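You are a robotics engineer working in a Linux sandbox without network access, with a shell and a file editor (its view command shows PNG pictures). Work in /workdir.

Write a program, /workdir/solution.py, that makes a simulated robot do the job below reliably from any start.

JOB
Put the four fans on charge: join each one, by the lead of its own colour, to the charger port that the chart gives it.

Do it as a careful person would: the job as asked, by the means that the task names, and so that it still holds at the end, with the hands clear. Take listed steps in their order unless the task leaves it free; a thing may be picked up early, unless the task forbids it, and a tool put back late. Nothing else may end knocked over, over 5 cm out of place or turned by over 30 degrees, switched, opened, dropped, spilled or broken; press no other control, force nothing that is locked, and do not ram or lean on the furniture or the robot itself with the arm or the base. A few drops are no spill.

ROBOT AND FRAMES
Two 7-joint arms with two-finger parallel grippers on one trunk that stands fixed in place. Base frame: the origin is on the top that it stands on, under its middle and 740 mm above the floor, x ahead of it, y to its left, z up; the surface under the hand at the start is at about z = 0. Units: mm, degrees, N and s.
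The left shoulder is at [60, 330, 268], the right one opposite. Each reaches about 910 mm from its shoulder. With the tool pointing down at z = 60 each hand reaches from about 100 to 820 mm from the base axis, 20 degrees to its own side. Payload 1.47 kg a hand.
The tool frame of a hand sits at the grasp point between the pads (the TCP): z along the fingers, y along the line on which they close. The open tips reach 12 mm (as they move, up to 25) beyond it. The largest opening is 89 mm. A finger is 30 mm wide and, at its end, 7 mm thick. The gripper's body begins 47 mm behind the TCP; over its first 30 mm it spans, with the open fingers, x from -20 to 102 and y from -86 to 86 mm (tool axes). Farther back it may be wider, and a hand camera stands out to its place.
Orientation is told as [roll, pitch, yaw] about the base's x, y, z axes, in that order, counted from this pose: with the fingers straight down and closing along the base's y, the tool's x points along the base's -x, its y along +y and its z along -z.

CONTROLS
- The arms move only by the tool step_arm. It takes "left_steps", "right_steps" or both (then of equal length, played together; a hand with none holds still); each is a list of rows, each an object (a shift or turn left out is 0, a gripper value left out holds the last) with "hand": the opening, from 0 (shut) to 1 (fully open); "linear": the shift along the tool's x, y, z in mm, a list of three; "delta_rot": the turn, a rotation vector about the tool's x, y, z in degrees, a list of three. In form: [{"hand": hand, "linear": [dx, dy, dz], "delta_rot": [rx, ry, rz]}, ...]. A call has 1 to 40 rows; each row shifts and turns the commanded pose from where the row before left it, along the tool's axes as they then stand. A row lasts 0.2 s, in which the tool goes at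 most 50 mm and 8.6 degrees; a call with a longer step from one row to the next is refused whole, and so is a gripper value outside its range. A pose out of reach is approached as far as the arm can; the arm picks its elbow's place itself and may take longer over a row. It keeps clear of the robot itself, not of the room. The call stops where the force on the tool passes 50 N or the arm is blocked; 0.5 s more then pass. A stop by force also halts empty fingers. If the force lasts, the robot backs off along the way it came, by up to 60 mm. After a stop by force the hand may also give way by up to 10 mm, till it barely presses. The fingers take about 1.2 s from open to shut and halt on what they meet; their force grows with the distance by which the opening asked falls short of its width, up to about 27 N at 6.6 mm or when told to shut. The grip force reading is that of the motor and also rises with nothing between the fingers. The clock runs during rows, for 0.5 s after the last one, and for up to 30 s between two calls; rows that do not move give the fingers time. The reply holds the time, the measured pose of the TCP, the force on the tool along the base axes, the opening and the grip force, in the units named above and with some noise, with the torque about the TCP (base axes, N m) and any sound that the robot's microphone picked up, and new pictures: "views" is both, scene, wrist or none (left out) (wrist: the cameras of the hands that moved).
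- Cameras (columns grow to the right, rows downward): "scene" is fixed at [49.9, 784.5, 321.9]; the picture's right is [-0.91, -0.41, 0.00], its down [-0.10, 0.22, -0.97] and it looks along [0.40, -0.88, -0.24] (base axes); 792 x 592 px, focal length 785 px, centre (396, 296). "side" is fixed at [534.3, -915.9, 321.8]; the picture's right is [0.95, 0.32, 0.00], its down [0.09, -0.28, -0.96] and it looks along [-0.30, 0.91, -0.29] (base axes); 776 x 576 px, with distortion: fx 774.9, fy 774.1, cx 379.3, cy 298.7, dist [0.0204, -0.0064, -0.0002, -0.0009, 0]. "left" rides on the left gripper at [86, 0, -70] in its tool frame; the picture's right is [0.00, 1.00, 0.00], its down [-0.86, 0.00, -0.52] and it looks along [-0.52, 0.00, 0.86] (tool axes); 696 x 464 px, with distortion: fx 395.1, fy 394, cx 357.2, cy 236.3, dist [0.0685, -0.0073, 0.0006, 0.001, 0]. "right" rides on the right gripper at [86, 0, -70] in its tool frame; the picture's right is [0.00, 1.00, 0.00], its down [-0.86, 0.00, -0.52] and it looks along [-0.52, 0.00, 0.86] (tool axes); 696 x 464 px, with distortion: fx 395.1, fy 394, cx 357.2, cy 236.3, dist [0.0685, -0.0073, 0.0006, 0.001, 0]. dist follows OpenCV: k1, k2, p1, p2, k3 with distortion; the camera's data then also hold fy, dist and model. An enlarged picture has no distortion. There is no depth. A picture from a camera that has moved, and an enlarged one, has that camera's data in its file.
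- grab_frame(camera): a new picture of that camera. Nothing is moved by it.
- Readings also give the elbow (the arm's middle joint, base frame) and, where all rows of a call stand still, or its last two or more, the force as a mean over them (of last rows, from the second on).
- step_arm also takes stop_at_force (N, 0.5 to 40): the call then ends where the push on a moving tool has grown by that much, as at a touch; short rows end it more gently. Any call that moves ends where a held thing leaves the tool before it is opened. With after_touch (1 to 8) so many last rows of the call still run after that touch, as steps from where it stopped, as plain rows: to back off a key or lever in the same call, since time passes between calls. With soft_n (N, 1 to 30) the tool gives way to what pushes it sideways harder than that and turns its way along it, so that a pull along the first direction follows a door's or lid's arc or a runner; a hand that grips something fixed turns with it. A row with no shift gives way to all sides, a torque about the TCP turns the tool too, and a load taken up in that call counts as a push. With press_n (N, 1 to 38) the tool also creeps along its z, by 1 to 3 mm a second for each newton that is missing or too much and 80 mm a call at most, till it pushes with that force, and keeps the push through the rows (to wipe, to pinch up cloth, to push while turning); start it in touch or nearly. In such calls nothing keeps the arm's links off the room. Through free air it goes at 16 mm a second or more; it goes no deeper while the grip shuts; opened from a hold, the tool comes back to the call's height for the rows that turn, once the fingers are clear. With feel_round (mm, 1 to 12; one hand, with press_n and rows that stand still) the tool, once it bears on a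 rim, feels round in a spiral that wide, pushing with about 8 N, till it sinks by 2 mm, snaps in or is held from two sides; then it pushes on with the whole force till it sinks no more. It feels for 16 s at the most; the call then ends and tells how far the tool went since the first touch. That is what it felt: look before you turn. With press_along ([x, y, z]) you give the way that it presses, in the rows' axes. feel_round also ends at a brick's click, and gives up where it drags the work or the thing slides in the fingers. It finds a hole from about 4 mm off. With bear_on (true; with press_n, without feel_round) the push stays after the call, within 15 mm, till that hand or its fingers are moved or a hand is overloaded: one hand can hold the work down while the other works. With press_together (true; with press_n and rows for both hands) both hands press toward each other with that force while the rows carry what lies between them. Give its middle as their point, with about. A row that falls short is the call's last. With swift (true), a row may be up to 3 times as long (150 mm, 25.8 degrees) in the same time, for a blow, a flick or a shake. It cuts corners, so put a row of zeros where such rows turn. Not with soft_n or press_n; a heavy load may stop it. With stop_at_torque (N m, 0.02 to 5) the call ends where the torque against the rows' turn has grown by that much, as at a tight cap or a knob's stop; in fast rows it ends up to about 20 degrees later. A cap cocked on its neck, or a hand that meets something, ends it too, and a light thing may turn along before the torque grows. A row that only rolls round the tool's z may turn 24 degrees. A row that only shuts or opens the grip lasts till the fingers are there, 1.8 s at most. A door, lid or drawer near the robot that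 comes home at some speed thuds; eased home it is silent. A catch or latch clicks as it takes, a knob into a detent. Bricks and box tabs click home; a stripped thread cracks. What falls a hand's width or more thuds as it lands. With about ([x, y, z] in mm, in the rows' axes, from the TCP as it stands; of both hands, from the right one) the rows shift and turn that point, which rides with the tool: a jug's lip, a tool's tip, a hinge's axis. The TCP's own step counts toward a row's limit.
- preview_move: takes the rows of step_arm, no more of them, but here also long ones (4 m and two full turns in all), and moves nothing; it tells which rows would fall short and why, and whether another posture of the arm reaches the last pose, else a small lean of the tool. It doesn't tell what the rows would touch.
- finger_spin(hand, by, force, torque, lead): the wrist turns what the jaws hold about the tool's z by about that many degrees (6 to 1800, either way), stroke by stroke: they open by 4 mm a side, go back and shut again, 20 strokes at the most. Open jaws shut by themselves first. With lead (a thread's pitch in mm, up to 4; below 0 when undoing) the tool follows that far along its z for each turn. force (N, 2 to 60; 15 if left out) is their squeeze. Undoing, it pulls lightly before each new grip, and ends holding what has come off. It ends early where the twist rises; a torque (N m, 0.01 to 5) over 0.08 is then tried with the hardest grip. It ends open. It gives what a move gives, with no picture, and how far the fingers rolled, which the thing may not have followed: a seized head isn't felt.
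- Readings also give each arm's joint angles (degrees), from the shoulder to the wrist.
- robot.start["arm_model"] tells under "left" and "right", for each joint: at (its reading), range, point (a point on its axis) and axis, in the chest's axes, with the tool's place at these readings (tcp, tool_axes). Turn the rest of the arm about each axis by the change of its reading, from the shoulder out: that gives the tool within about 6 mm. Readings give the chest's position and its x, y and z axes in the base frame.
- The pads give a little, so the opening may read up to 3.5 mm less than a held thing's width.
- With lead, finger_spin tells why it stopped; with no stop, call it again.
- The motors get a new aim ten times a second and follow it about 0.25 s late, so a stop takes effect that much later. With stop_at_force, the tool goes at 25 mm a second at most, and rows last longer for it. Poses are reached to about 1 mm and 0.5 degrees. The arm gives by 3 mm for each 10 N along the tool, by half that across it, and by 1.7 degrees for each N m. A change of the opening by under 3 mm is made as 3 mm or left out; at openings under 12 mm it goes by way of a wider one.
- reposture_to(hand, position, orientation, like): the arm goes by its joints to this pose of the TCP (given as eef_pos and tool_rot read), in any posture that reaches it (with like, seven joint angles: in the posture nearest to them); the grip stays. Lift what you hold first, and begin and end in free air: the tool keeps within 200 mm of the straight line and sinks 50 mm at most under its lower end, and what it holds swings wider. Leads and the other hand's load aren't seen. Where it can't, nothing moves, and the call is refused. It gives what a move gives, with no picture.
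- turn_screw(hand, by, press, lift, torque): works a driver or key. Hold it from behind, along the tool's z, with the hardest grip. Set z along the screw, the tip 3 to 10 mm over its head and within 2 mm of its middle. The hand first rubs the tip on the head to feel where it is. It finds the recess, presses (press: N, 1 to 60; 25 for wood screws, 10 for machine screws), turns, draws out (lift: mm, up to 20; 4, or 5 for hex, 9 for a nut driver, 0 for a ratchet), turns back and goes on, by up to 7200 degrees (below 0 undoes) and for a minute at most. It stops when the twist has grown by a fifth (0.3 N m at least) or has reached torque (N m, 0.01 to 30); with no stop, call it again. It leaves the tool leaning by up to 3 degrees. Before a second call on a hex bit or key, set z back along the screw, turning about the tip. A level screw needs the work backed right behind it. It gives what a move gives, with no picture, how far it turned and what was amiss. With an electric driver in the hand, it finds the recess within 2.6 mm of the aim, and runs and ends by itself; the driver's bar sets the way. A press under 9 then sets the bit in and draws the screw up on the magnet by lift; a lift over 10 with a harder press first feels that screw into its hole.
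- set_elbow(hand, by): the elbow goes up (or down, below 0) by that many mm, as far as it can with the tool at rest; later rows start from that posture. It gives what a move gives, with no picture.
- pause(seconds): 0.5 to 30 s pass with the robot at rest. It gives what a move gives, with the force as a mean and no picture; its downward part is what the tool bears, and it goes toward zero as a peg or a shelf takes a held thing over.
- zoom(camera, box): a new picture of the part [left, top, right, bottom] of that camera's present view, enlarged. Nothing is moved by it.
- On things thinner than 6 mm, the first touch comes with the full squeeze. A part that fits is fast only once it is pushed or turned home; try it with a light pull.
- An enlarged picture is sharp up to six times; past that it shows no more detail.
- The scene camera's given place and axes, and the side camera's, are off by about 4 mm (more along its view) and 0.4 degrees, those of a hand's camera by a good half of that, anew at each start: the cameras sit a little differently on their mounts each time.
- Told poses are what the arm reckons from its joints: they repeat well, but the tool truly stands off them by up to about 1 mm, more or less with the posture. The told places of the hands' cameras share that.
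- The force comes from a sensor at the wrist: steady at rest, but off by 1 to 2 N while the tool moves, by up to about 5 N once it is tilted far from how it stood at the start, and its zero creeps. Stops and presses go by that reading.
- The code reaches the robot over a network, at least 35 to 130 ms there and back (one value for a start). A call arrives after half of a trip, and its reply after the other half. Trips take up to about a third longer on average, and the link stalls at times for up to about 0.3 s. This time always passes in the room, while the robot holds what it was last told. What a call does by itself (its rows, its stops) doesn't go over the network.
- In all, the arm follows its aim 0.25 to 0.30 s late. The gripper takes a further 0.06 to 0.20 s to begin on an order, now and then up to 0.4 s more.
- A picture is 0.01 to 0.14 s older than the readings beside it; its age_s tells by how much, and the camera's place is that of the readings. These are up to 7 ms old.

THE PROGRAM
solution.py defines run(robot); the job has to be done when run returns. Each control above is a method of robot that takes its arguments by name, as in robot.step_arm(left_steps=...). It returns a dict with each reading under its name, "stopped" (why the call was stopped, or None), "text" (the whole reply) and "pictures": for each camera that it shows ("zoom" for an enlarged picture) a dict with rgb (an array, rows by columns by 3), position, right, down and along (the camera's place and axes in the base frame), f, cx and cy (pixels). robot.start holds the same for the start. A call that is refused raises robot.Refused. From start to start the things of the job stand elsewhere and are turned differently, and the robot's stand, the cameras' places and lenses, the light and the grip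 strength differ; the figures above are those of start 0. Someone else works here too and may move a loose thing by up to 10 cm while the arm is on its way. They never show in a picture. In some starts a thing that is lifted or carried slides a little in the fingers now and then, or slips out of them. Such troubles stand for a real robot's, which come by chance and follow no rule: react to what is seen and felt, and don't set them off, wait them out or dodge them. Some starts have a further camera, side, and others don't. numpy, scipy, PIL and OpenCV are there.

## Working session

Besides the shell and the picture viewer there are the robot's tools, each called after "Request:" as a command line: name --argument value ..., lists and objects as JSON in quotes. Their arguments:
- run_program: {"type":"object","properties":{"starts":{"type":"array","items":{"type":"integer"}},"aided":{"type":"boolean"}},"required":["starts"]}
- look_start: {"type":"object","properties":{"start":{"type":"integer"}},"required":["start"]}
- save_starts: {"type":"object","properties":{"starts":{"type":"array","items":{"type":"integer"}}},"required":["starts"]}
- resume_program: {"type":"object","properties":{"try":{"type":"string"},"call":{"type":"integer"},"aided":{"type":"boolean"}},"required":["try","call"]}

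Start 0 reads:
time: 0.0
left_eef_pos: [437.4, 150.0, 290.1]
left_tool_rot: [0.0, 0.0, 0.0]
left_force: [0.0, 0.0, 0.0]
left_wrist_torque: [0.0, 0.0, 0.0]
left_grip_width: 88.8
left_finger_force: 0.0
left_joint angles: [40.1, -12.0, -13.3, 119.0, -2.9, 72.7, -152.1]
left_elbow: [60.1, 346.0, 564.8]
right_eef_pos: [412.9, -208.8, 266.3]
right_tool_rot: [0.0, -0.1, 0.0]
right_force: [0.0, 0.0, 0.0]
right_wrist_torque: [0.0, 0.0, 0.0]
right_grip_width: 88.8
right_finger_force: 0.1
right_joint angles: [79.1, -33.4, -49.2, 129.4, -25.6, 75.4, -138.1]
right_elbow: [74.1, -467.9, 530.9]
chest position: [-0.0, -0.1, 268.1]
chest axes: [[1.0, -0.0002, 0.0], [0.0002, 1.0, 0.0], [0.0, 0.0, 1.0]]
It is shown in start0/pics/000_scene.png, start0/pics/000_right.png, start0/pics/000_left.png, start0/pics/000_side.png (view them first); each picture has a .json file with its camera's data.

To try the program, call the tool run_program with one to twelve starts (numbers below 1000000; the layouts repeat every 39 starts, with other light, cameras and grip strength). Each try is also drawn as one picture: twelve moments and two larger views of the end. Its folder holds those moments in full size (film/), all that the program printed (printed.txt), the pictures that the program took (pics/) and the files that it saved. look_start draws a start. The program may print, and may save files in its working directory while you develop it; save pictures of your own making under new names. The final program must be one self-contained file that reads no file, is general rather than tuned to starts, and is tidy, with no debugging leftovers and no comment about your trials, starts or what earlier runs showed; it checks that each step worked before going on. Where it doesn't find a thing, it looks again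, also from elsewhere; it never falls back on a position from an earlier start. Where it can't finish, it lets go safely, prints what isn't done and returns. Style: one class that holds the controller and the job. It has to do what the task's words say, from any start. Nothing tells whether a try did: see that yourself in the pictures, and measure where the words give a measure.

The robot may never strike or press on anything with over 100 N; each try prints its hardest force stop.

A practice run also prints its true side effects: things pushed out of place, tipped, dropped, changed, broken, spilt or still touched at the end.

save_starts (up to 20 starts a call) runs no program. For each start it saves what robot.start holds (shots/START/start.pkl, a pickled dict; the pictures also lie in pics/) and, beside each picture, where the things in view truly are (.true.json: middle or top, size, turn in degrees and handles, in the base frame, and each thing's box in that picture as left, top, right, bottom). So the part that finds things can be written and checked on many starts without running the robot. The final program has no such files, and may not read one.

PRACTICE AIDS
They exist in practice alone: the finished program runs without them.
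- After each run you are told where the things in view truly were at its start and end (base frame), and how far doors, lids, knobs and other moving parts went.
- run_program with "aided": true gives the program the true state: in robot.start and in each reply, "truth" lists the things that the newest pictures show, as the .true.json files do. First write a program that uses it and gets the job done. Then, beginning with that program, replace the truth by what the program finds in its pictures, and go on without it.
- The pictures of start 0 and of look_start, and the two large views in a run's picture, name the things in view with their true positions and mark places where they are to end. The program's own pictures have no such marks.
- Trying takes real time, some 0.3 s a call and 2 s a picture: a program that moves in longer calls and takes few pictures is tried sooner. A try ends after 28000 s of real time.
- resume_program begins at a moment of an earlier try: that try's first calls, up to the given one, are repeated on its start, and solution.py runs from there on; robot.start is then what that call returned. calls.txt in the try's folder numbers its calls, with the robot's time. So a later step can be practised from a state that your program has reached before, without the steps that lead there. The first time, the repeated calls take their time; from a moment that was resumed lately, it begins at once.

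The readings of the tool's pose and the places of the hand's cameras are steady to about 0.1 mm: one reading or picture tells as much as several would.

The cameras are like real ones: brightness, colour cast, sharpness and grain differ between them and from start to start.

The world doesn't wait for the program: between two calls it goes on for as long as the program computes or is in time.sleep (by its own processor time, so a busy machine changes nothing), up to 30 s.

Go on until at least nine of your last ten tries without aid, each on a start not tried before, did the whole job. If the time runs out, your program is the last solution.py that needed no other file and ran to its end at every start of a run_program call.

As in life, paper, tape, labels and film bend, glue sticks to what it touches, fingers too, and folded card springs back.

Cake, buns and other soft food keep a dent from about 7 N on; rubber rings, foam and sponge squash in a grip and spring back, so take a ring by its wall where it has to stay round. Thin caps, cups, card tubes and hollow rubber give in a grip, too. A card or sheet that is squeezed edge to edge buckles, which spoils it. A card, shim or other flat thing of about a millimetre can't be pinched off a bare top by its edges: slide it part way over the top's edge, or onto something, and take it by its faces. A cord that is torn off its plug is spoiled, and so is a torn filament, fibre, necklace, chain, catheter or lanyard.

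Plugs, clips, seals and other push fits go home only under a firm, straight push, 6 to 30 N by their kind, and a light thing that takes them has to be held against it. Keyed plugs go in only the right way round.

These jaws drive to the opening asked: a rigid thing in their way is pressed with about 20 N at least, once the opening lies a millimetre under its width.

```bash
cd /workdir; ls -laR . | head -60; nproc; free -g; python3 -V; pip list 2>/dev/null
```

```text
.:
total 16
drwxr-xr-x  4 agent agent 4096 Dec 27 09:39 .
drwxr-xr-x 22 root  root  4096 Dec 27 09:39 ..
drwxr-xr-x  2 agent agent 4096 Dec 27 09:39 pics
drwxr-xr-x  3 agent agent 4096 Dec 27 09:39 start0

./pics:
total 8
drwxr-xr-x 2 agent agent 4096 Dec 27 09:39 .
drwxr-xr-x 4 agent agent 4096 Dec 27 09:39 ..

./start0:
total 12
drwxr-xr-x 3 agent agent 4096 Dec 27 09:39 .
drwxr-xr-x 4 agent agent 4096 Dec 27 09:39 ..
drwxr-xr-x 2 agent agent 4096 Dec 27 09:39 pics

./start0/pics:
total 2352
drwxr-xr-x 2 agent agent   4096 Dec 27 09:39 .
drwxr-xr-x 3 agent agent   4096 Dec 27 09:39 ..
-rw-r--r-- 1 agent agent    267 Jan  1  1970 000_left.json
-rw-r--r-- 1 agent agent 497538 Jan  1  1970 000_left.png
-rw-r--r-- 1 agent agent    269 Jan  1  1970 000_right.json
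-rw-r--r-- 1 agent agent 446481 Jan  1  1970 000_right.png
-rw-r--r-- 1 agent agent    195 Jan  1  1970 000_scene.json
-rw-r--r-- 1 agent agent 743977 Jan  1  1970 000_scene.png
-rw-r--r-- 1 agent agent    273 Jan  1  1970 000_side.json
-rw-r--r-- 1 agent agent 684309 Jan  1  1970 000_side.png
2
               total        used        free      shared  buff/cache   available
Mem:               3           0           3           0           0           3
Swap:              0           0           0
Python 3.13.15
```

View /workdir/start0/pics/000_scene.png

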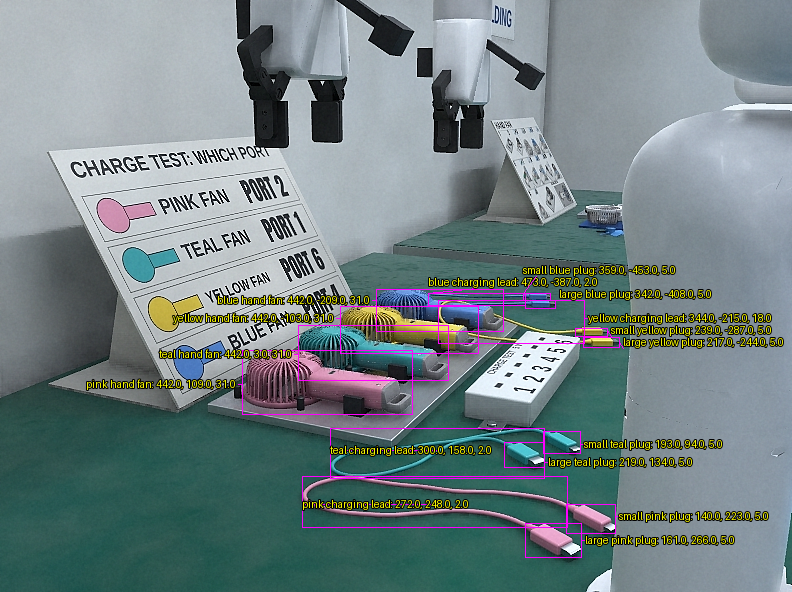

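View /workdir/start0/pics/000_right.png

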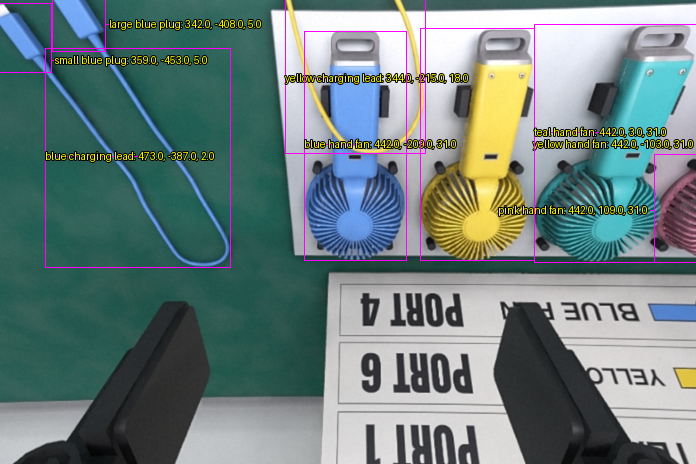

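View /workdir/start0/pics/000_left.png

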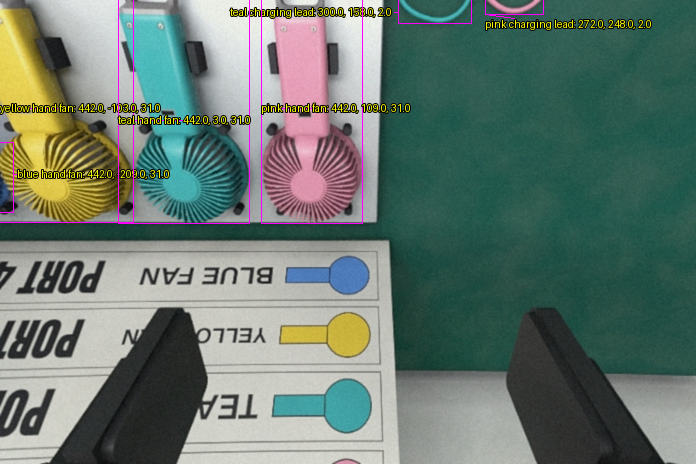

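View /workdir/start0/pics/000_side.png

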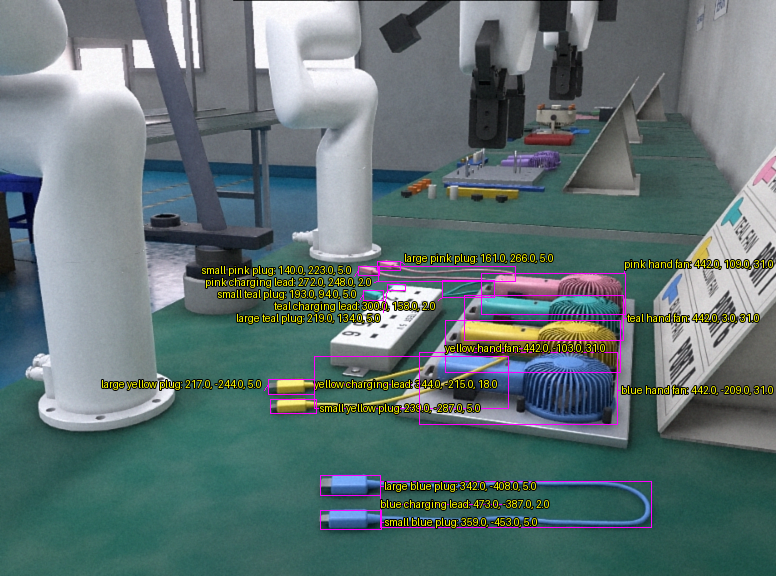

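Request:
save_starts --starts '[0,1,2,3,4,5,6,7,8,9,10,11,12,13,14,15,16,17,18,19]'

```text
shots/0: start.pkl, pics/000_scene.true.json, pics/000_right.true.json, pics/000_left.true.json, pics/000_side.true.json
shots/1: start.pkl, pics/000_scene.true.json, pics/000_right.true.json, pics/000_left.true.json, pics/000_side.true.json
shots/2: start.pkl, pics/000_scene.true.json, pics/000_right.true.json, pics/000_left.true.json, pics/000_side.true.json
shots/3: start.pkl, pics/000_scene.true.json, pics/000_right.true.json, pics/000_left.true.json, pics/000_side.true.json
shots/4: start.pkl, pics/000_scene.true.json, pics/000_right.true.json, pics/000_left.true.json, pics/000_side.true.json
shots/5: start.pkl, pics/000_scene.true.json, pics/000_right.true.json, pics/000_left.true.json, pics/000_side.true.json
shots/6: start.pkl, pics/000_scene.true.json, pics/000_right.true.json, pics/000_left.true.json, pics/000_side.true.json
shots/7: start.pkl, pics/000_scene.true.json, pics/000_right.true.json, pics/000_left.true.json, pics/000_side.true.json
shots/8: start.pkl, pics/000_scene.true.json, pics/000_right.true.json, pics/000_left.true.json, pics/000_side.true.json
shots/9: start.pkl, pics/000_scene.true.json, pics/000_right.true.json, pics/000_left.true.json, pics/000_side.true.json
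shots/10: start.pkl, pics/000_scene.true.json, pics/000_right.true.json, pics/000_left.true.json, pics/000_side.true.json
shots/11: start.pkl, pics/000_scene.true.json, pics/000_right.true.json, pics/000_left.true.json, pics/000_side.true.json
shots/12: start.pkl, pics/000_scene.true.json, pics/000_right.true.json, pics/000_left.true.json, pics/000_side.true.json
shots/13: start.pkl, pics/000_scene.true.json, pics/000_right.true.json, pics/000_left.true.json, pics/000_side.true.json
shots/14: start.pkl, pics/000_scene.true.json, pics/000_right.true.json, pics/000_left.true.json, pics/000_side.true.json
shots/15: start.pkl, pics/000_scene.true.json, pics/000_right.true.json, pics/000_left.true.json, pics/000_side.true.json
shots/16: start.pkl, pics/000_scene.true.json, pics/000_right.true.json, pics/000_left.true.json, pics/000_side.true.json
shots/17: start.pkl, pics/000_scene.true.json, pics/000_right.true.json, pics/000_left.true.json, pics/000_side.true.json
shots/18: start.pkl, pics/000_scene.true.json, pics/000_right.true.json, pics/000_left.true.json, pics/000_side.true.json
shots/19: start.pkl, pics/000_scene.true.json, pics/000_right.true.json, pics/000_left.true.json, pics/000_side.true.json
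```

```bash
cd /workdir; cat start0/pics/*.json; python3 -c "
import numpy, scipy, cv2, PIL; print(numpy.__version__, scipy.__version__, cv2.__version__, PIL.__version__)"; python3 -c "help('modules')" 2>/dev/null | tail -80; fc-list | head -30
```

```text
{"position": [352.8, 149.6, 360.6], "right": [0.0019, 1.0, -0.0], "down": [0.8567, -0.0016, 0.5158], "along": [0.5158, -0.001, -0.8567], "f": 395.1, "cx": 357.2, "cy": 236.3, "fy": 394.0, "dist": [0.0685, -0.0073, 0.0006, 0.001, 0], "model": "radial", "age_s": 0.027}{"position": [326.8, -208.6, 336.3], "right": [0.0015, 1.0, -0.0], "down": [0.8556, -0.0013, 0.5176], "along": [0.5176, -0.0007, -0.8556], "f": 395.1, "cx": 357.2, "cy": 236.3, "fy": 394.0, "dist": [0.0685, -0.0073, 0.0006, 0.001, 0], "model": "radial", "age_s": 0.032}{"position": [49.9, 784.5, 321.9], "right": [-0.9116, -0.4111, 0.0], "down": [-0.0987, 0.2189, -0.9707], "along": [0.3991, -0.8849, -0.2401], "f": 785.0, "cx": 396.0, "cy": 296.0, "age_s": 0.104}{"position": [534.3, -915.9, 321.8], "right": [0.9489, 0.3156, 0.0], "down": [0.0916, -0.2755, -0.9569], "along": [-0.302, 0.908, -0.2904], "f": 774.9, "cx": 379.3, "cy": 298.7, "fy": 774.1, "dist": [0.0204, -0.0064, -0.0002, -0.0009, 0], "model": "radial", "age_s": 0.109}2.3.5 1.16.1 4.12.0 12.3.0
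__future__          _string             fileinput           resource
__hello__           _strptime           fnmatch             rlcompleter
__phello__          _struct             fractions           robot_link
_abc                _suggestions        fsspec              runpy
_aix_support        _symtable           ftplib              sched
_android_support    _sysconfig          functools           scipy
_apple_support      _sysconfigdata__linux_x86_64-linux-gnu gc                  secrets
_ast                _testbuffer         genericpath         select
_asyncio            _testcapi           getopt              selectors
_bisect             _testclinic         getpass             shelve
_blake2             _testclinic_limited gettext             shlex
_bz2                _testexternalinspection glfw                shutil
_codecs             _testimportmultiple glob                signal
_codecs_cn          _testinternalcapi   graphlib            site
_codecs_hk          _testlimitedcapi    grp                 smtplib
_codecs_iso2022     _testmultiphase     gzip                socket
_codecs_jp          _testsinglephase    hashlib             socketserver
_codecs_kr          _thread             heapq               sqlite3
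_codecs_tw          _threading_local    hmac                sre_compile
_collections        _tokenize           html                sre_constants
_collections_abc    _tracemalloc        http                sre_parse
_colorize           _typing             idlelib             ssl
_compat_pickle      _uuid               imaplib             stat
_compression        _warnings           importlib           statistics
_contextvars        _weakref            importlib_resources string
_csv                _weakrefset         inspect             stringprep
_ctypes             _xxtestfuzz         io                  struct
_ctypes_test        _zoneinfo           ipaddress           subprocess
_curses             abc                 itertools           symtable
_curses_panel       absl                json                sys
_datetime           antigravity         keyword             sysconfig
_dbm                argparse            linecache           syslog
_decimal            array               locale              tabnanny
_elementtree        ast                 logging             tarfile
_functools          asyncio             lzma                tempfile
_gdbm               atexit              mailbox             termios
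_hashlib            base64              marshal             test
_heapq              bdb                 math                textwrap
_imp                binascii            mimetypes           this
_interpchannels     bisect              mmap                threading
_interpqueues       builtins            modulefinder        time
_interpreters       bz2                 mujoco              timeit
_io                 cProfile            multiprocessing     tkinter
_ios_support        calendar            netrc               token
_json               cmath               ntpath              tokenize
_locale             cmd                 nturl2path          tomllib
_lsprof             code                numbers             trace
_lzma               codecs              numpy               traceback
_markupbase         codeop              opcode              tracemalloc
_md5                collections         operator            tty
_multibytecodec     colorsys            optparse            turtle
_multiprocessing    compileall          os                  turtledemo
_opcode             concurrent          pathlib             types
_opcode_metadata    configparser        pdb                 typing
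_operator           contextlib          pickle              typing_extensions
_osx_support        contextvars         pickletools         unicodedata
_pickle             copy                pkgutil             unittest
_posixshmem         copyreg             platform            urllib
_posixsubprocess    csv                 plistlib            uuid
_py_abc             ctypes              poplib              venv
_pydatetime         curses              posix               warnings
_pydecimal          cv2                 posixpath           wave
_pyio               dataclasses         pprint              weakref
_pylong             datetime            profile             webbrowser
_pyrepl             dbm                 pstats              wsgiref
_queue              decimal             pty                 xml
_random             difflib             pwd                 xmlrpc
_sha1               dis                 py_compile          xxlimited
_sha2               doctest             pyclbr              xxlimited_35
_sha3               email               pydoc               xxsubtype
_signal             encodings           pydoc_data          zipapp
_sitebuiltins       ensurepip           pyexpat             zipfile
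_socket             enum                queue               zipimport
_sqlite3            errno               quopri              zipp
_sre                etils               random              zlib
_ssl                faulthandler        re                  zoneinfo

Enter any module name to get more help.  Or, type "modules spam" to search
for modules whose name or summary contain the string "spam".
bash: fc-list: command not found
```

Request:
save_starts --starts '[20,21,22,23,24,25,26,27,28]'

```text
shots/20: start.pkl, pics/000_scene.true.json, pics/000_right.true.json, pics/000_left.true.json, pics/000_side.true.json
shots/21: start.pkl, pics/000_scene.true.json, pics/000_right.true.json, pics/000_left.true.json, pics/000_side.true.json
shots/22: start.pkl, pics/000_scene.true.json, pics/000_right.true.json, pics/000_left.true.json, pics/000_side.true.json
shots/23: start.pkl, pics/000_scene.true.json, pics/000_right.true.json, pics/000_left.true.json, pics/000_side.true.json
shots/24: start.pkl, pics/000_scene.true.json, pics/000_right.true.json, pics/000_left.true.json, pics/000_side.true.json
shots/25: start.pkl, pics/000_scene.true.json, pics/000_right.true.json, pics/000_left.true.json, pics/000_side.true.json
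shots/26: start.pkl, pics/000_scene.true.json, pics/000_right.true.json, pics/000_left.true.json, pics/000_side.true.json
shots/27: start.pkl, pics/000_scene.true.json, pics/000_right.true.json, pics/000_left.true.json, pics/000_side.true.json
shots/28: start.pkl, pics/000_scene.true.json, pics/000_right.true.json, pics/000_left.true.json, pics/000_side.true.json
```

```bash
cd /workdir; ls -R shots/0; cat shots/0/pics/000_scene.true.json; echo; python3 -c "
import pickle
s=pickle.load(open('shots/0/start.pkl','rb'))
for k,v in s.items():
    if k=='pictures':
        for c,p in v.items(): print(c,{a:(b if a!='rgb' else b.shape) for a,b in p.items()})
    else: print(k,repr(v))
"
```

```text
shots/0:
pics
start.pkl

shots/0/pics:
000_left.json
000_left.png
000_left.true.json
000_right.json
000_right.png
000_right.true.json
000_scene.json
000_scene.png
000_scene.true.json
000_side.json
000_side.png
000_side.true.json
{"time_s": 0.0, "things": [{"name": "pink charging lead", "centre": [272.0, 248.0, 2.0], "corners": [[362.0, 257.0, 2.0], [353.0, 291.0, 2.0], [180.0, 256.0, 5.0], [158.0, 214.0, 5.0]], "top_z": 5.0, "box": [302, 476, 567, 527]}, {"name": "large pink plug", "centre": [161.0, 266.0, 5.0], "size": [17.0, 9.0, 47.0], "yaw": -117.0, "tilt": 90, "foot_top_z": [0.0, 9.0], "box": [525, 523, 581, 557]}, {"name": "small pink plug", "centre": [140.0, 223.0, 5.0], "size": [13.0, 9.0, 44.0], "yaw": -117.0, "tilt": 90, "foot_top_z": [0.0, 9.0], "box": [566, 504, 615, 533]}, {"name": "teal charging lead", "centre": [300.0, 158.0, 2.0], "corners": [[371.0, 212.0, 2.0], [350.0, 236.0, 2.0], [210.0, 83.0, 5.0], [225.0, 76.0, 4.0]], "top_z": 5.0, "box": [330, 428, 544, 478]}, {"name": "large teal plug", "centre": [219.0, 134.0, 5.0], "size": [17.0, 9.0, 47.0], "yaw": -124.0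, "tilt": 90, "foot_top_z": [0.0, 9.0], "box": [504, 442, 544, 467]}, {"name": "small teal plug", "centre": [193.0, 94.0, 5.0], "size": [13.0, 9.0, 44.0], "yaw": -124.0, "tilt": 90, "foot_top_z": [0.0, 9.0], "box": [543, 431, 580, 453]}, {"name": "yellow charging lead", "centre": [344.0, -215.0, 18.0], "corners": [[424.0, -210.0, 45.0], [406.0, -160.0, 26.0], [236.0, -235.0, 5.0], [257.0, -278.0, 5.0]], "top_z": 45.0, "box": [438, 300, 584, 343]}, {"name": "large yellow plug", "centre": [217.0, -244.0, 5.0], "size": [17.0, 9.0, 47.0], "yaw": -64.0, "tilt": 90, "foot_top_z": [0.0, 9.0], "box": [583, 337, 619, 347]}, {"name": "small yellow plug", "centre": [239.0, -287.0, 5.0], "size": [13.0, 9.0, 44.0], "yaw": -64.0, "tilt": 90, "foot_top_z": [0.0, 9.0], "box": [575, 328, 607, 336]}, {"name": "blue charging lead", "centre": [473.0, -387.0, 2.0], "corners": [[562.0, -381.0, 2.0], [553.0, -342.0, 2.0], [362.0, -401.0, 5.0], [378.0, -446.0, 5.0]], "top_z": 5.0, "box": [428, 293, 525, 305]}, {"name": "large blue plug", "centre": [342.0, -408.0, 5.0], "size": [17.0, 9.0, 47.0], "yaw": -71.0, "tilt": 90, "foot_top_z": [0.0, 9.0], "box": [525, 300, 555, 308]}, {"name": "small blue plug", "centre": [359.0, -453.0, 5.0], "size": [13.0, 9.0, 44.0], "yaw": -71.0, "tilt": 90, "foot_top_z": [0.0, 9.0], "box": [523, 293, 550, 300]}, {"name": "blue hand fan", "centre": [442.0, -209.0, 31.0], "size": [92.0, 189.0, 42.0], "yaw": -90.0, "tilt": 0, "foot_top_z": [10.0, 52.0], "handles": [[405.0, -209.0, 29.0]], "box": [376, 289, 503, 331]}, {"name": "yellow hand fan", "centre": [442.0, -103.0, 31.0], "size": [92.0, 189.0, 42.0], "yaw": -90.0, "tilt": 0, "foot_top_z": [10.0, 52.0], "handles": [[405.0, -103.0, 29.0]], "box": [340, 306, 478, 353]}, {"name": "pink hand fan", "centre": [442.0, 109.0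, 31.0], "size": [92.0, 189.0, 42.0], "yaw": -90.0, "tilt": 0, "foot_top_z": [10.0, 52.0], "handles": [[405.0, 109.0, 29.0]], "box": [242, 350, 412, 414]}, {"name": "teal hand fan", "centre": [442.0, 3.0, 31.0], "size": [92.0, 189.0, 42.0], "yaw": -90.0, "tilt": 0, "foot_top_z": [10.0, 52.0], "handles": [[405.0, 3.0, 29.0]], "box": [298, 325, 448, 380]}]}
stopped None
text 'time: 0.0\nleft_eef_pos: [437.4, 150.0, 290.1]\nleft_tool_rot: [0.0, 0.0, 0.0]\nleft_force: [0.0, 0.0, 0.0]\nleft_wrist_torque: [0.0, 0.0, 0.0]\nleft_grip_width: 88.8\nleft_finger_force: 0.0\nleft_joint angles: [40.1, -12.0, -13.3, 119.0, -2.9, 72.7, -152.1]\nleft_elbow: [60.1, 346.0, 564.8]\nright_eef_pos: [412.9, -208.8, 266.3]\nright_tool_rot: [0.0, -0.1, 0.0]\nright_force: [0.0, 0.0, 0.0]\nright_wrist_torque: [0.0, 0.0, 0.0]\nright_grip_width: 88.8\nright_finger_force: 0.1\nright_joint angles: [79.1, -33.4, -49.2, 129.4, -25.6, 75.4, -138.1]\nright_elbow: [74.1, -467.9, 530.9]\nchest position: [-0.0, -0.1, 268.1]\nchest axes: [[1.0, -0.0002, 0.0], [0.0002, 1.0, 0.0], [0.0, 0.0, 1.0]]'
time 0.0
left_eef_pos [437.4, 150.0, 290.1]
left_tool_rot [0.0, 0.0, 0.0]
left_force [0.0, 0.0, 0.0]
left_wrist_torque [0.0, 0.0, 0.0]
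left_grip_width 88.8
left_finger_force 0.0
left_joint angles [40.1, -12.0, -13.3, 119.0, -2.9, 72.7, -152.1]
left_elbow [60.1, 346.0, 564.8]
right_eef_pos [412.9, -208.8, 266.3]
right_tool_rot [0.0, -0.1, 0.0]
right_force [0.0, 0.0, 0.0]
right_wrist_torque [0.0, 0.0, 0.0]
right_grip_width 88.8
right_finger_force 0.1
right_joint angles [79.1, -33.4, -49.2, 129.4, -25.6, 75.4, -138.1]
right_elbow [74.1, -467.9, 530.9]
chest position [-0.0, -0.1, 268.1]
chest axes [[1.0, -0.0002, 0.0], [0.0002, 1.0, 0.0], [0.0, 0.0, 1.0]]
scene {'position': array([ 49.9, 784.5, 321.9]), 'right': array([-0.9116, -0.4111,  0.    ]), 'down': array([-0.0987,  0.2189, -0.9707]), 'along': array([ 0.3991, -0.8849, -0.2401]), 'f': 785.0, 'cx': 396.0, 'cy': 296.0, 'age_s': 0.104, 'rgb': (592, 792, 3)}
right {'position': array([ 326.8, -208.6,  336.3]), 'right': array([ 0.0015,  1.    , -0.    ]), 'down': array([ 0.8556, -0.0013,  0.5176]), 'along': array([ 5.176e-01, -7.000e-04, -8.556e-01]), 'f': 395.1, 'cx': 357.2, 'cy': 236.3, 'fy': 394.0, 'dist': array([ 0.0685, -0.0073,  0.0006,  0.001 ,  0.    ]), 'model': 'radial', 'age_s': 0.032, 'rgb': (464, 696, 3)}
left {'position': array([352.8, 149.6, 360.6]), 'right': array([ 0.0019,  1.    , -0.    ]), 'down': array([ 0.8567, -0.0016,  0.5158]), 'along': array([ 0.5158, -0.001 , -0.8567]), 'f': 395.1, 'cx': 357.2, 'cy': 236.3, 'fy': 394.0, 'dist': array([ 0.0685, -0.0073,  0.0006,  0.001 ,  0.    ]), 'model': 'radial', 'age_s': 0.027, 'rgb': (464, 696, 3)}
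side {'position': array([ 534.3, -915.9,  321.8]), 'right': array([0.9489, 0.3156, 0.    ]), 'down': array([ 0.0916, -0.2755, -0.9569]), 'along': array([-0.302 ,  0.908 , -0.2904]), 'f': 774.9, 'cx': 379.3, 'cy': 298.7, 'fy': 774.1, 'dist': array([ 0.0204, -0.0064, -0.0002, -0.0009,  0.    ]), 'model': 'radial', 'age_s': 0.109, 'rgb': (576, 776, 3)}
arm_model {'left': {'at': [40.06, -11.97, -13.25, 119.03, -2.86, 72.68, -152.1], 'range': [[-175.0, 175.0], [-116.0, 118.0], [-175.0, 175.0], [-3.0, 181.0], [-175.0, 175.0], [-95.0, 178.0], [-175.0, 175.0]], 'point': [[60.0, 330.0, 0.0], [60.0, 330.0, 0.0], [13.5, 369.1, 286.7], [59.5, 346.2, 297.3], [370.5, 185.6, 269.0], [370.5, 185.6, 269.0], [437.6, 150.0, 172.0]], 'axis': [[0.0, 0.0, -1.0], [0.6435, 0.7654, 0.0], [0.1588, -0.1335, -0.9783], [0.4547, 0.8894, -0.0476], [-0.8433, 0.4471, 0.2981], [0.4684, 0.8835, 0.0], [0.0004, -0.0002, 1.0]], 'slides': [False, False, False, False, False, False, False], 'tcp': [437.6, 150.1, 22.2], 'tool_axes': [[-1.0, 0.0006, 0.0004], [0.0006, 1.0, 0.0002], [-0.0004, 0.0002, -1.0]]}, 'right': {'at': [79.11, -33.41, -49.25, 129.38, -25.58, 75.37, -138.11], 'range': [[-175.0, 175.0], [-116.0, 118.0], [-175.0, 175.0], [-3.0, 181.0], [-175.0, 175.0], [-95.0, 178.0], [-175.0, 175.0]], 'point': [[60.0, -330.0, 0.0], [60.0, -330.0, 0.0], [29.5, -488.4, 244.6], [74.0, -467.9, 263.5], [356.2, -259.7, 244.9], [356.2, -259.7, 244.9], [412.9, -209.0, 148.0]], 'axis': [[0.0, 0.0, 1.0], [-0.982, 0.1889, 0.0], [-0.104, -0.5407, 0.8347], [-0.5216, 0.7443, 0.4171], [0.7206, 0.646, -0.2517], [-0.6677, 0.7444, -0.0008], [0.0012, 0.0, -1.0]], 'slides': [False, False, False, False, False, False, False], 'tcp': [413.1, -209.0, -1.8], 'tool_axes': [[-1.0, 0.0001, -0.0012], [0.0001, 1.0, 0.0], [0.0012, 0.0, -1.0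]]}}
```

```bash
cd /workdir; mkdir -p v; cat > sheet.py <<'E'
import sys,pickle,numpy as np,cv2
def sheet(ims,cols,w,out,labels=None):
    t=[]
    h=int(ims[0].shape[0]*w/ims[0].shape[1])
    for i,im in enumerate(ims):
        a=cv2.resize(im,(w,h),interpolation=cv2.INTER_AREA if im.shape[1]>w else cv2.INTER_CUBIC).copy()
        if labels: cv2.putText(a,str(labels[i]),(5,20),0,0.6,(255,0,0),2)
        t.append(a)
    while len(t)%cols: t.append(np.zeros_like(t[0]))
    cv2.imwrite(out,np.vstack([np.hstack(t[i:i+cols]) for i in range(0,len(t),cols)])[:,:,::-1])
E
python3 -c "
from sheet import *
S=[pickle.load(open(f'shots/{i}/start.pkl','rb')) for i in range(29)]
sheet([s['pictures']['scene']['rgb'] for s in S[1:13]],3,640,'v/s1.png',list(range(1,13)))
sheet([s['pictures']['scene']['rgb'] for s in S[13:25]],3,640,'v/s2.png',list(range(13,25)))
for i,s in enumerate(S):
    print(i,list(s['pictures']),s['left_eef_pos'],s['right_eef_pos'],s['chest position'],s['pictures']['scene']['position'],s['pictures']['left']['f'],s['pictures']['left']['rgb'].shape, s['arm_model']['left']['point'][0])
"
```

```text
0 ['scene', 'right', 'left', 'side'] [437.4, 150.0, 290.1] [412.9, -208.8, 266.3] [-0.0, -0.1, 268.1] [ 49.9 784.5 321.9] 395.1 (464, 696, 3) [60.0, 330.0, 0.0]
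1 ['scene', 'right', 'left', 'side'] [417.8, 198.9, 271.9] [375.1, -112.5, 323.8] [0.1, -0.1, 267.9] [654.7 908.1 317.3] 395.1 (464, 696, 3) [60.0, 330.0, 0.0]
2 ['scene', 'right', 'left', 'side'] [461.3, 269.4, 249.4] [371.8, -122.8, 316.3] [-0.2, 0.0, 268.1] [ 102.2 -812.   318.2] 395.1 (464, 696, 3) [60.0, 330.0, 0.0]
3 ['scene', 'right', 'left', 'side'] [380.7, 264.0, 354.2] [376.3, -108.0, 331.9] [0.1, -0.1, 268.1] [ 106.  -791.4  359.5] 395.1 (464, 696, 3) [60.0, 330.0, 0.0]
4 ['scene', 'right', 'left', 'side'] [395.4, 239.9, 333.2] [381.3, -87.8, 313.4] [-0.1, 0.0, 267.9] [  3.4 861.5 465.6] 395.1 (464, 696, 3) [60.0, 330.0, 0.0]
5 ['scene', 'right', 'left', 'side'] [500.2, 34.4, 279.7] [144.7, -721.2, 301.6] [0.1, 0.1, 267.8] [560.7 696.5 519.7] 395.1 (464, 696, 3) [60.0, 330.0, 0.0]
6 ['scene', 'right', 'left', 'side'] [375.9, 270.3, 310.3] [379.5, -97.4, 294.5] [-0.1, -0.1, 267.9] [632.2 901.3 507.2] 395.1 (464, 696, 3) [60.0, 330.0, 0.0]
7 ['scene', 'right', 'left', 'side'] [329.6, 211.2, 351.3] [382.9, -81.6, 337.5] [0.2, -0.0, 268.1] [  54.1 -766.8  393.7] 395.1 (464, 696, 3) [60.0, 330.0, 0.0]
8 ['scene', 'right', 'left', 'side'] [444.0, 131.0, 263.1] [389.1, -250.4, 337.4] [-0.1, 0.0, 268.0] [ -57.7 -885.3  338.9] 395.1 (464, 696, 3) [60.0, 330.0, 0.0]
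9 ['scene', 'right', 'left', 'side'] [161.8, 717.7, 284.6] [460.4, -45.5, 256.6] [-0.0, -0.0, 267.9] [ 111.9 -750.9  563. ] 395.1 (464, 696, 3) [60.0, 330.0, 0.0]
10 ['scene', 'right', 'left', 'side'] [385.8, 65.1, 284.9] [358.3, -293.5, 315.8] [0.1, 0.2, 268.1] [ 107.7 -987.8  344. ] 395.1 (464, 696, 3) [60.0, 330.0, 0.0]
11 ['scene', 'right', 'left', 'side'] [378.3, 102.1, 303.8] [417.4, -199.4, 319.6] [0.3, 0.0, 268.0] [ 92.3 788.6 319.2] 395.1 (464, 696, 3) [60.0, 330.0, 0.0]
12 ['scene', 'right', 'left', 'side'] [409.4, 300.9, 321.7] [458.3, -62.2, 257.6] [-0.2, -0.1, 267.9] [ 20.3 982.5 417.7] 395.1 (464, 696, 3) [60.0, 330.0, 0.0]
13 ['scene', 'right', 'left', 'side'] [359.6, 154.9, 331.0] [434.5, -158.6, 278.5] [0.0, -0.1, 268.0] [  52.8 -831.3  382.7] 395.1 (464, 696, 3) [60.0, 330.0, 0.0]
14 ['scene', 'right', 'left', 'side'] [377.3, 103.3, 332.9] [393.2, -243.9, 294.0] [0.0, -0.2, 267.9] [619.3 741.9 454.5] 395.1 (464, 696, 3) [60.0, 330.0, 0.0]
15 ['scene', 'right', 'left', 'side'] [367.8, 132.7, 323.0] [418.9, -197.1, 303.1] [-0.2, 0.0, 267.9] [  -2.4 -838.4  319.3] 395.1 (464, 696, 3) [60.0, 330.0, 0.0]
16 ['scene', 'right', 'left', 'side'] [447.5, 118.4, 246.1] [390.6, -247.7, 306.8] [0.1, 0.0, 267.9] [451. 870. 357.] 395.1 (464, 696, 3) [60.0, 330.0, 0.0]
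17 ['scene', 'right', 'left', 'side'] [368.9, 131.4, 333.0] [407.6, -286.9, 279.2] [0.0, -0.0, 268.0] [128.7 780.3 412.9] 395.1 (464, 696, 3) [60.0, 330.0, 0.0]
18 ['scene', 'right', 'left', 'side'] [414.5, 205.4, 299.1] [437.1, -152.5, 289.6] [0.2, -0.1, 268.0] [ 130.3 -797.3  539.5] 395.1 (464, 696, 3) [60.0, 330.0, 0.0]
19 ['scene', 'right', 'left', 'side'] [402.1, 286.2, 315.5] [386.0, -68.0, 354.4] [-0.0, 0.0, 267.8] [ 341.8 -906.5  332.7] 395.1 (464, 696, 3) [60.0, 330.0, 0.0]
20 ['scene', 'right', 'left', 'side'] [356.4, 160.5, 352.4] [422.5, -188.7, 283.9] [0.1, 0.1, 268.0] [ 109.3 -815.7  553. ] 395.1 (464, 696, 3) [60.0, 330.0, 0.0]
21 ['scene', 'right', 'left', 'side'] [400.3, 232.1, 324.1] [372.7, -121.2, 303.3] [0.2, 0.1, 268.1] [279.  949.6 406.5] 395.1 (464, 696, 3) [60.0, 330.0, 0.0]
22 ['scene', 'right', 'left', 'side'] [375.7, 109.7, 317.2] [520.8, -305.1, 257.3] [0.0, 0.2, 267.7] [ 610.8 -871.6  326.7] 395.1 (464, 696, 3) [60.0, 330.0, 0.0]
23 ['scene', 'right', 'left', 'side'] [395.9, 485.7, 327.0] [461.9, -30.1, 279.8] [-0.3, -0.2, 268.0] [-66.8 934.8 314. ] 395.1 (464, 696, 3) [60.0, 330.0, 0.0]
24 ['scene', 'right', 'left', 'side'] [454.4, 87.6, 265.0] [160.3, -717.6, 270.6] [0.2, 0.1, 268.0] [ 74.2 802.9 357.1] 395.1 (464, 696, 3) [60.0, 330.0, 0.0]
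25 ['scene', 'right', 'left', 'side'] [358.6, 156.6, 325.7] [363.7, -145.6, 310.4] [-0.1, 0.1, 267.9] [ 94.3 788.7 526.9] 395.1 (464, 696, 3) [60.0, 330.0, 0.0]
26 ['scene', 'right', 'left', 'side'] [395.8, 240.5, 298.5] [456.6, -78.9, 268.6] [-0.2, -0.1, 268.1] [ 172.8 -783.   429. ] 395.1 (464, 696, 3) [60.0, 330.0, 0.0]
27 ['scene', 'right', 'left', 'side'] [464.6, 263.2, 247.5] [373.3, -119.8, 325.8] [0.1, 0.0, 268.1] [  87.6 -790.2  443. ] 395.1 (464, 696, 3) [60.0, 330.0, 0.0]
28 ['scene', 'right', 'left', 'side'] [349.3, 176.8, 340.1] [382.5, -84.3, 297.7] [0.0, 0.1, 267.9] [  9.2 926.1 436.8] 395.1 (464, 696, 3) [60.0, 330.0, 0.0]
```

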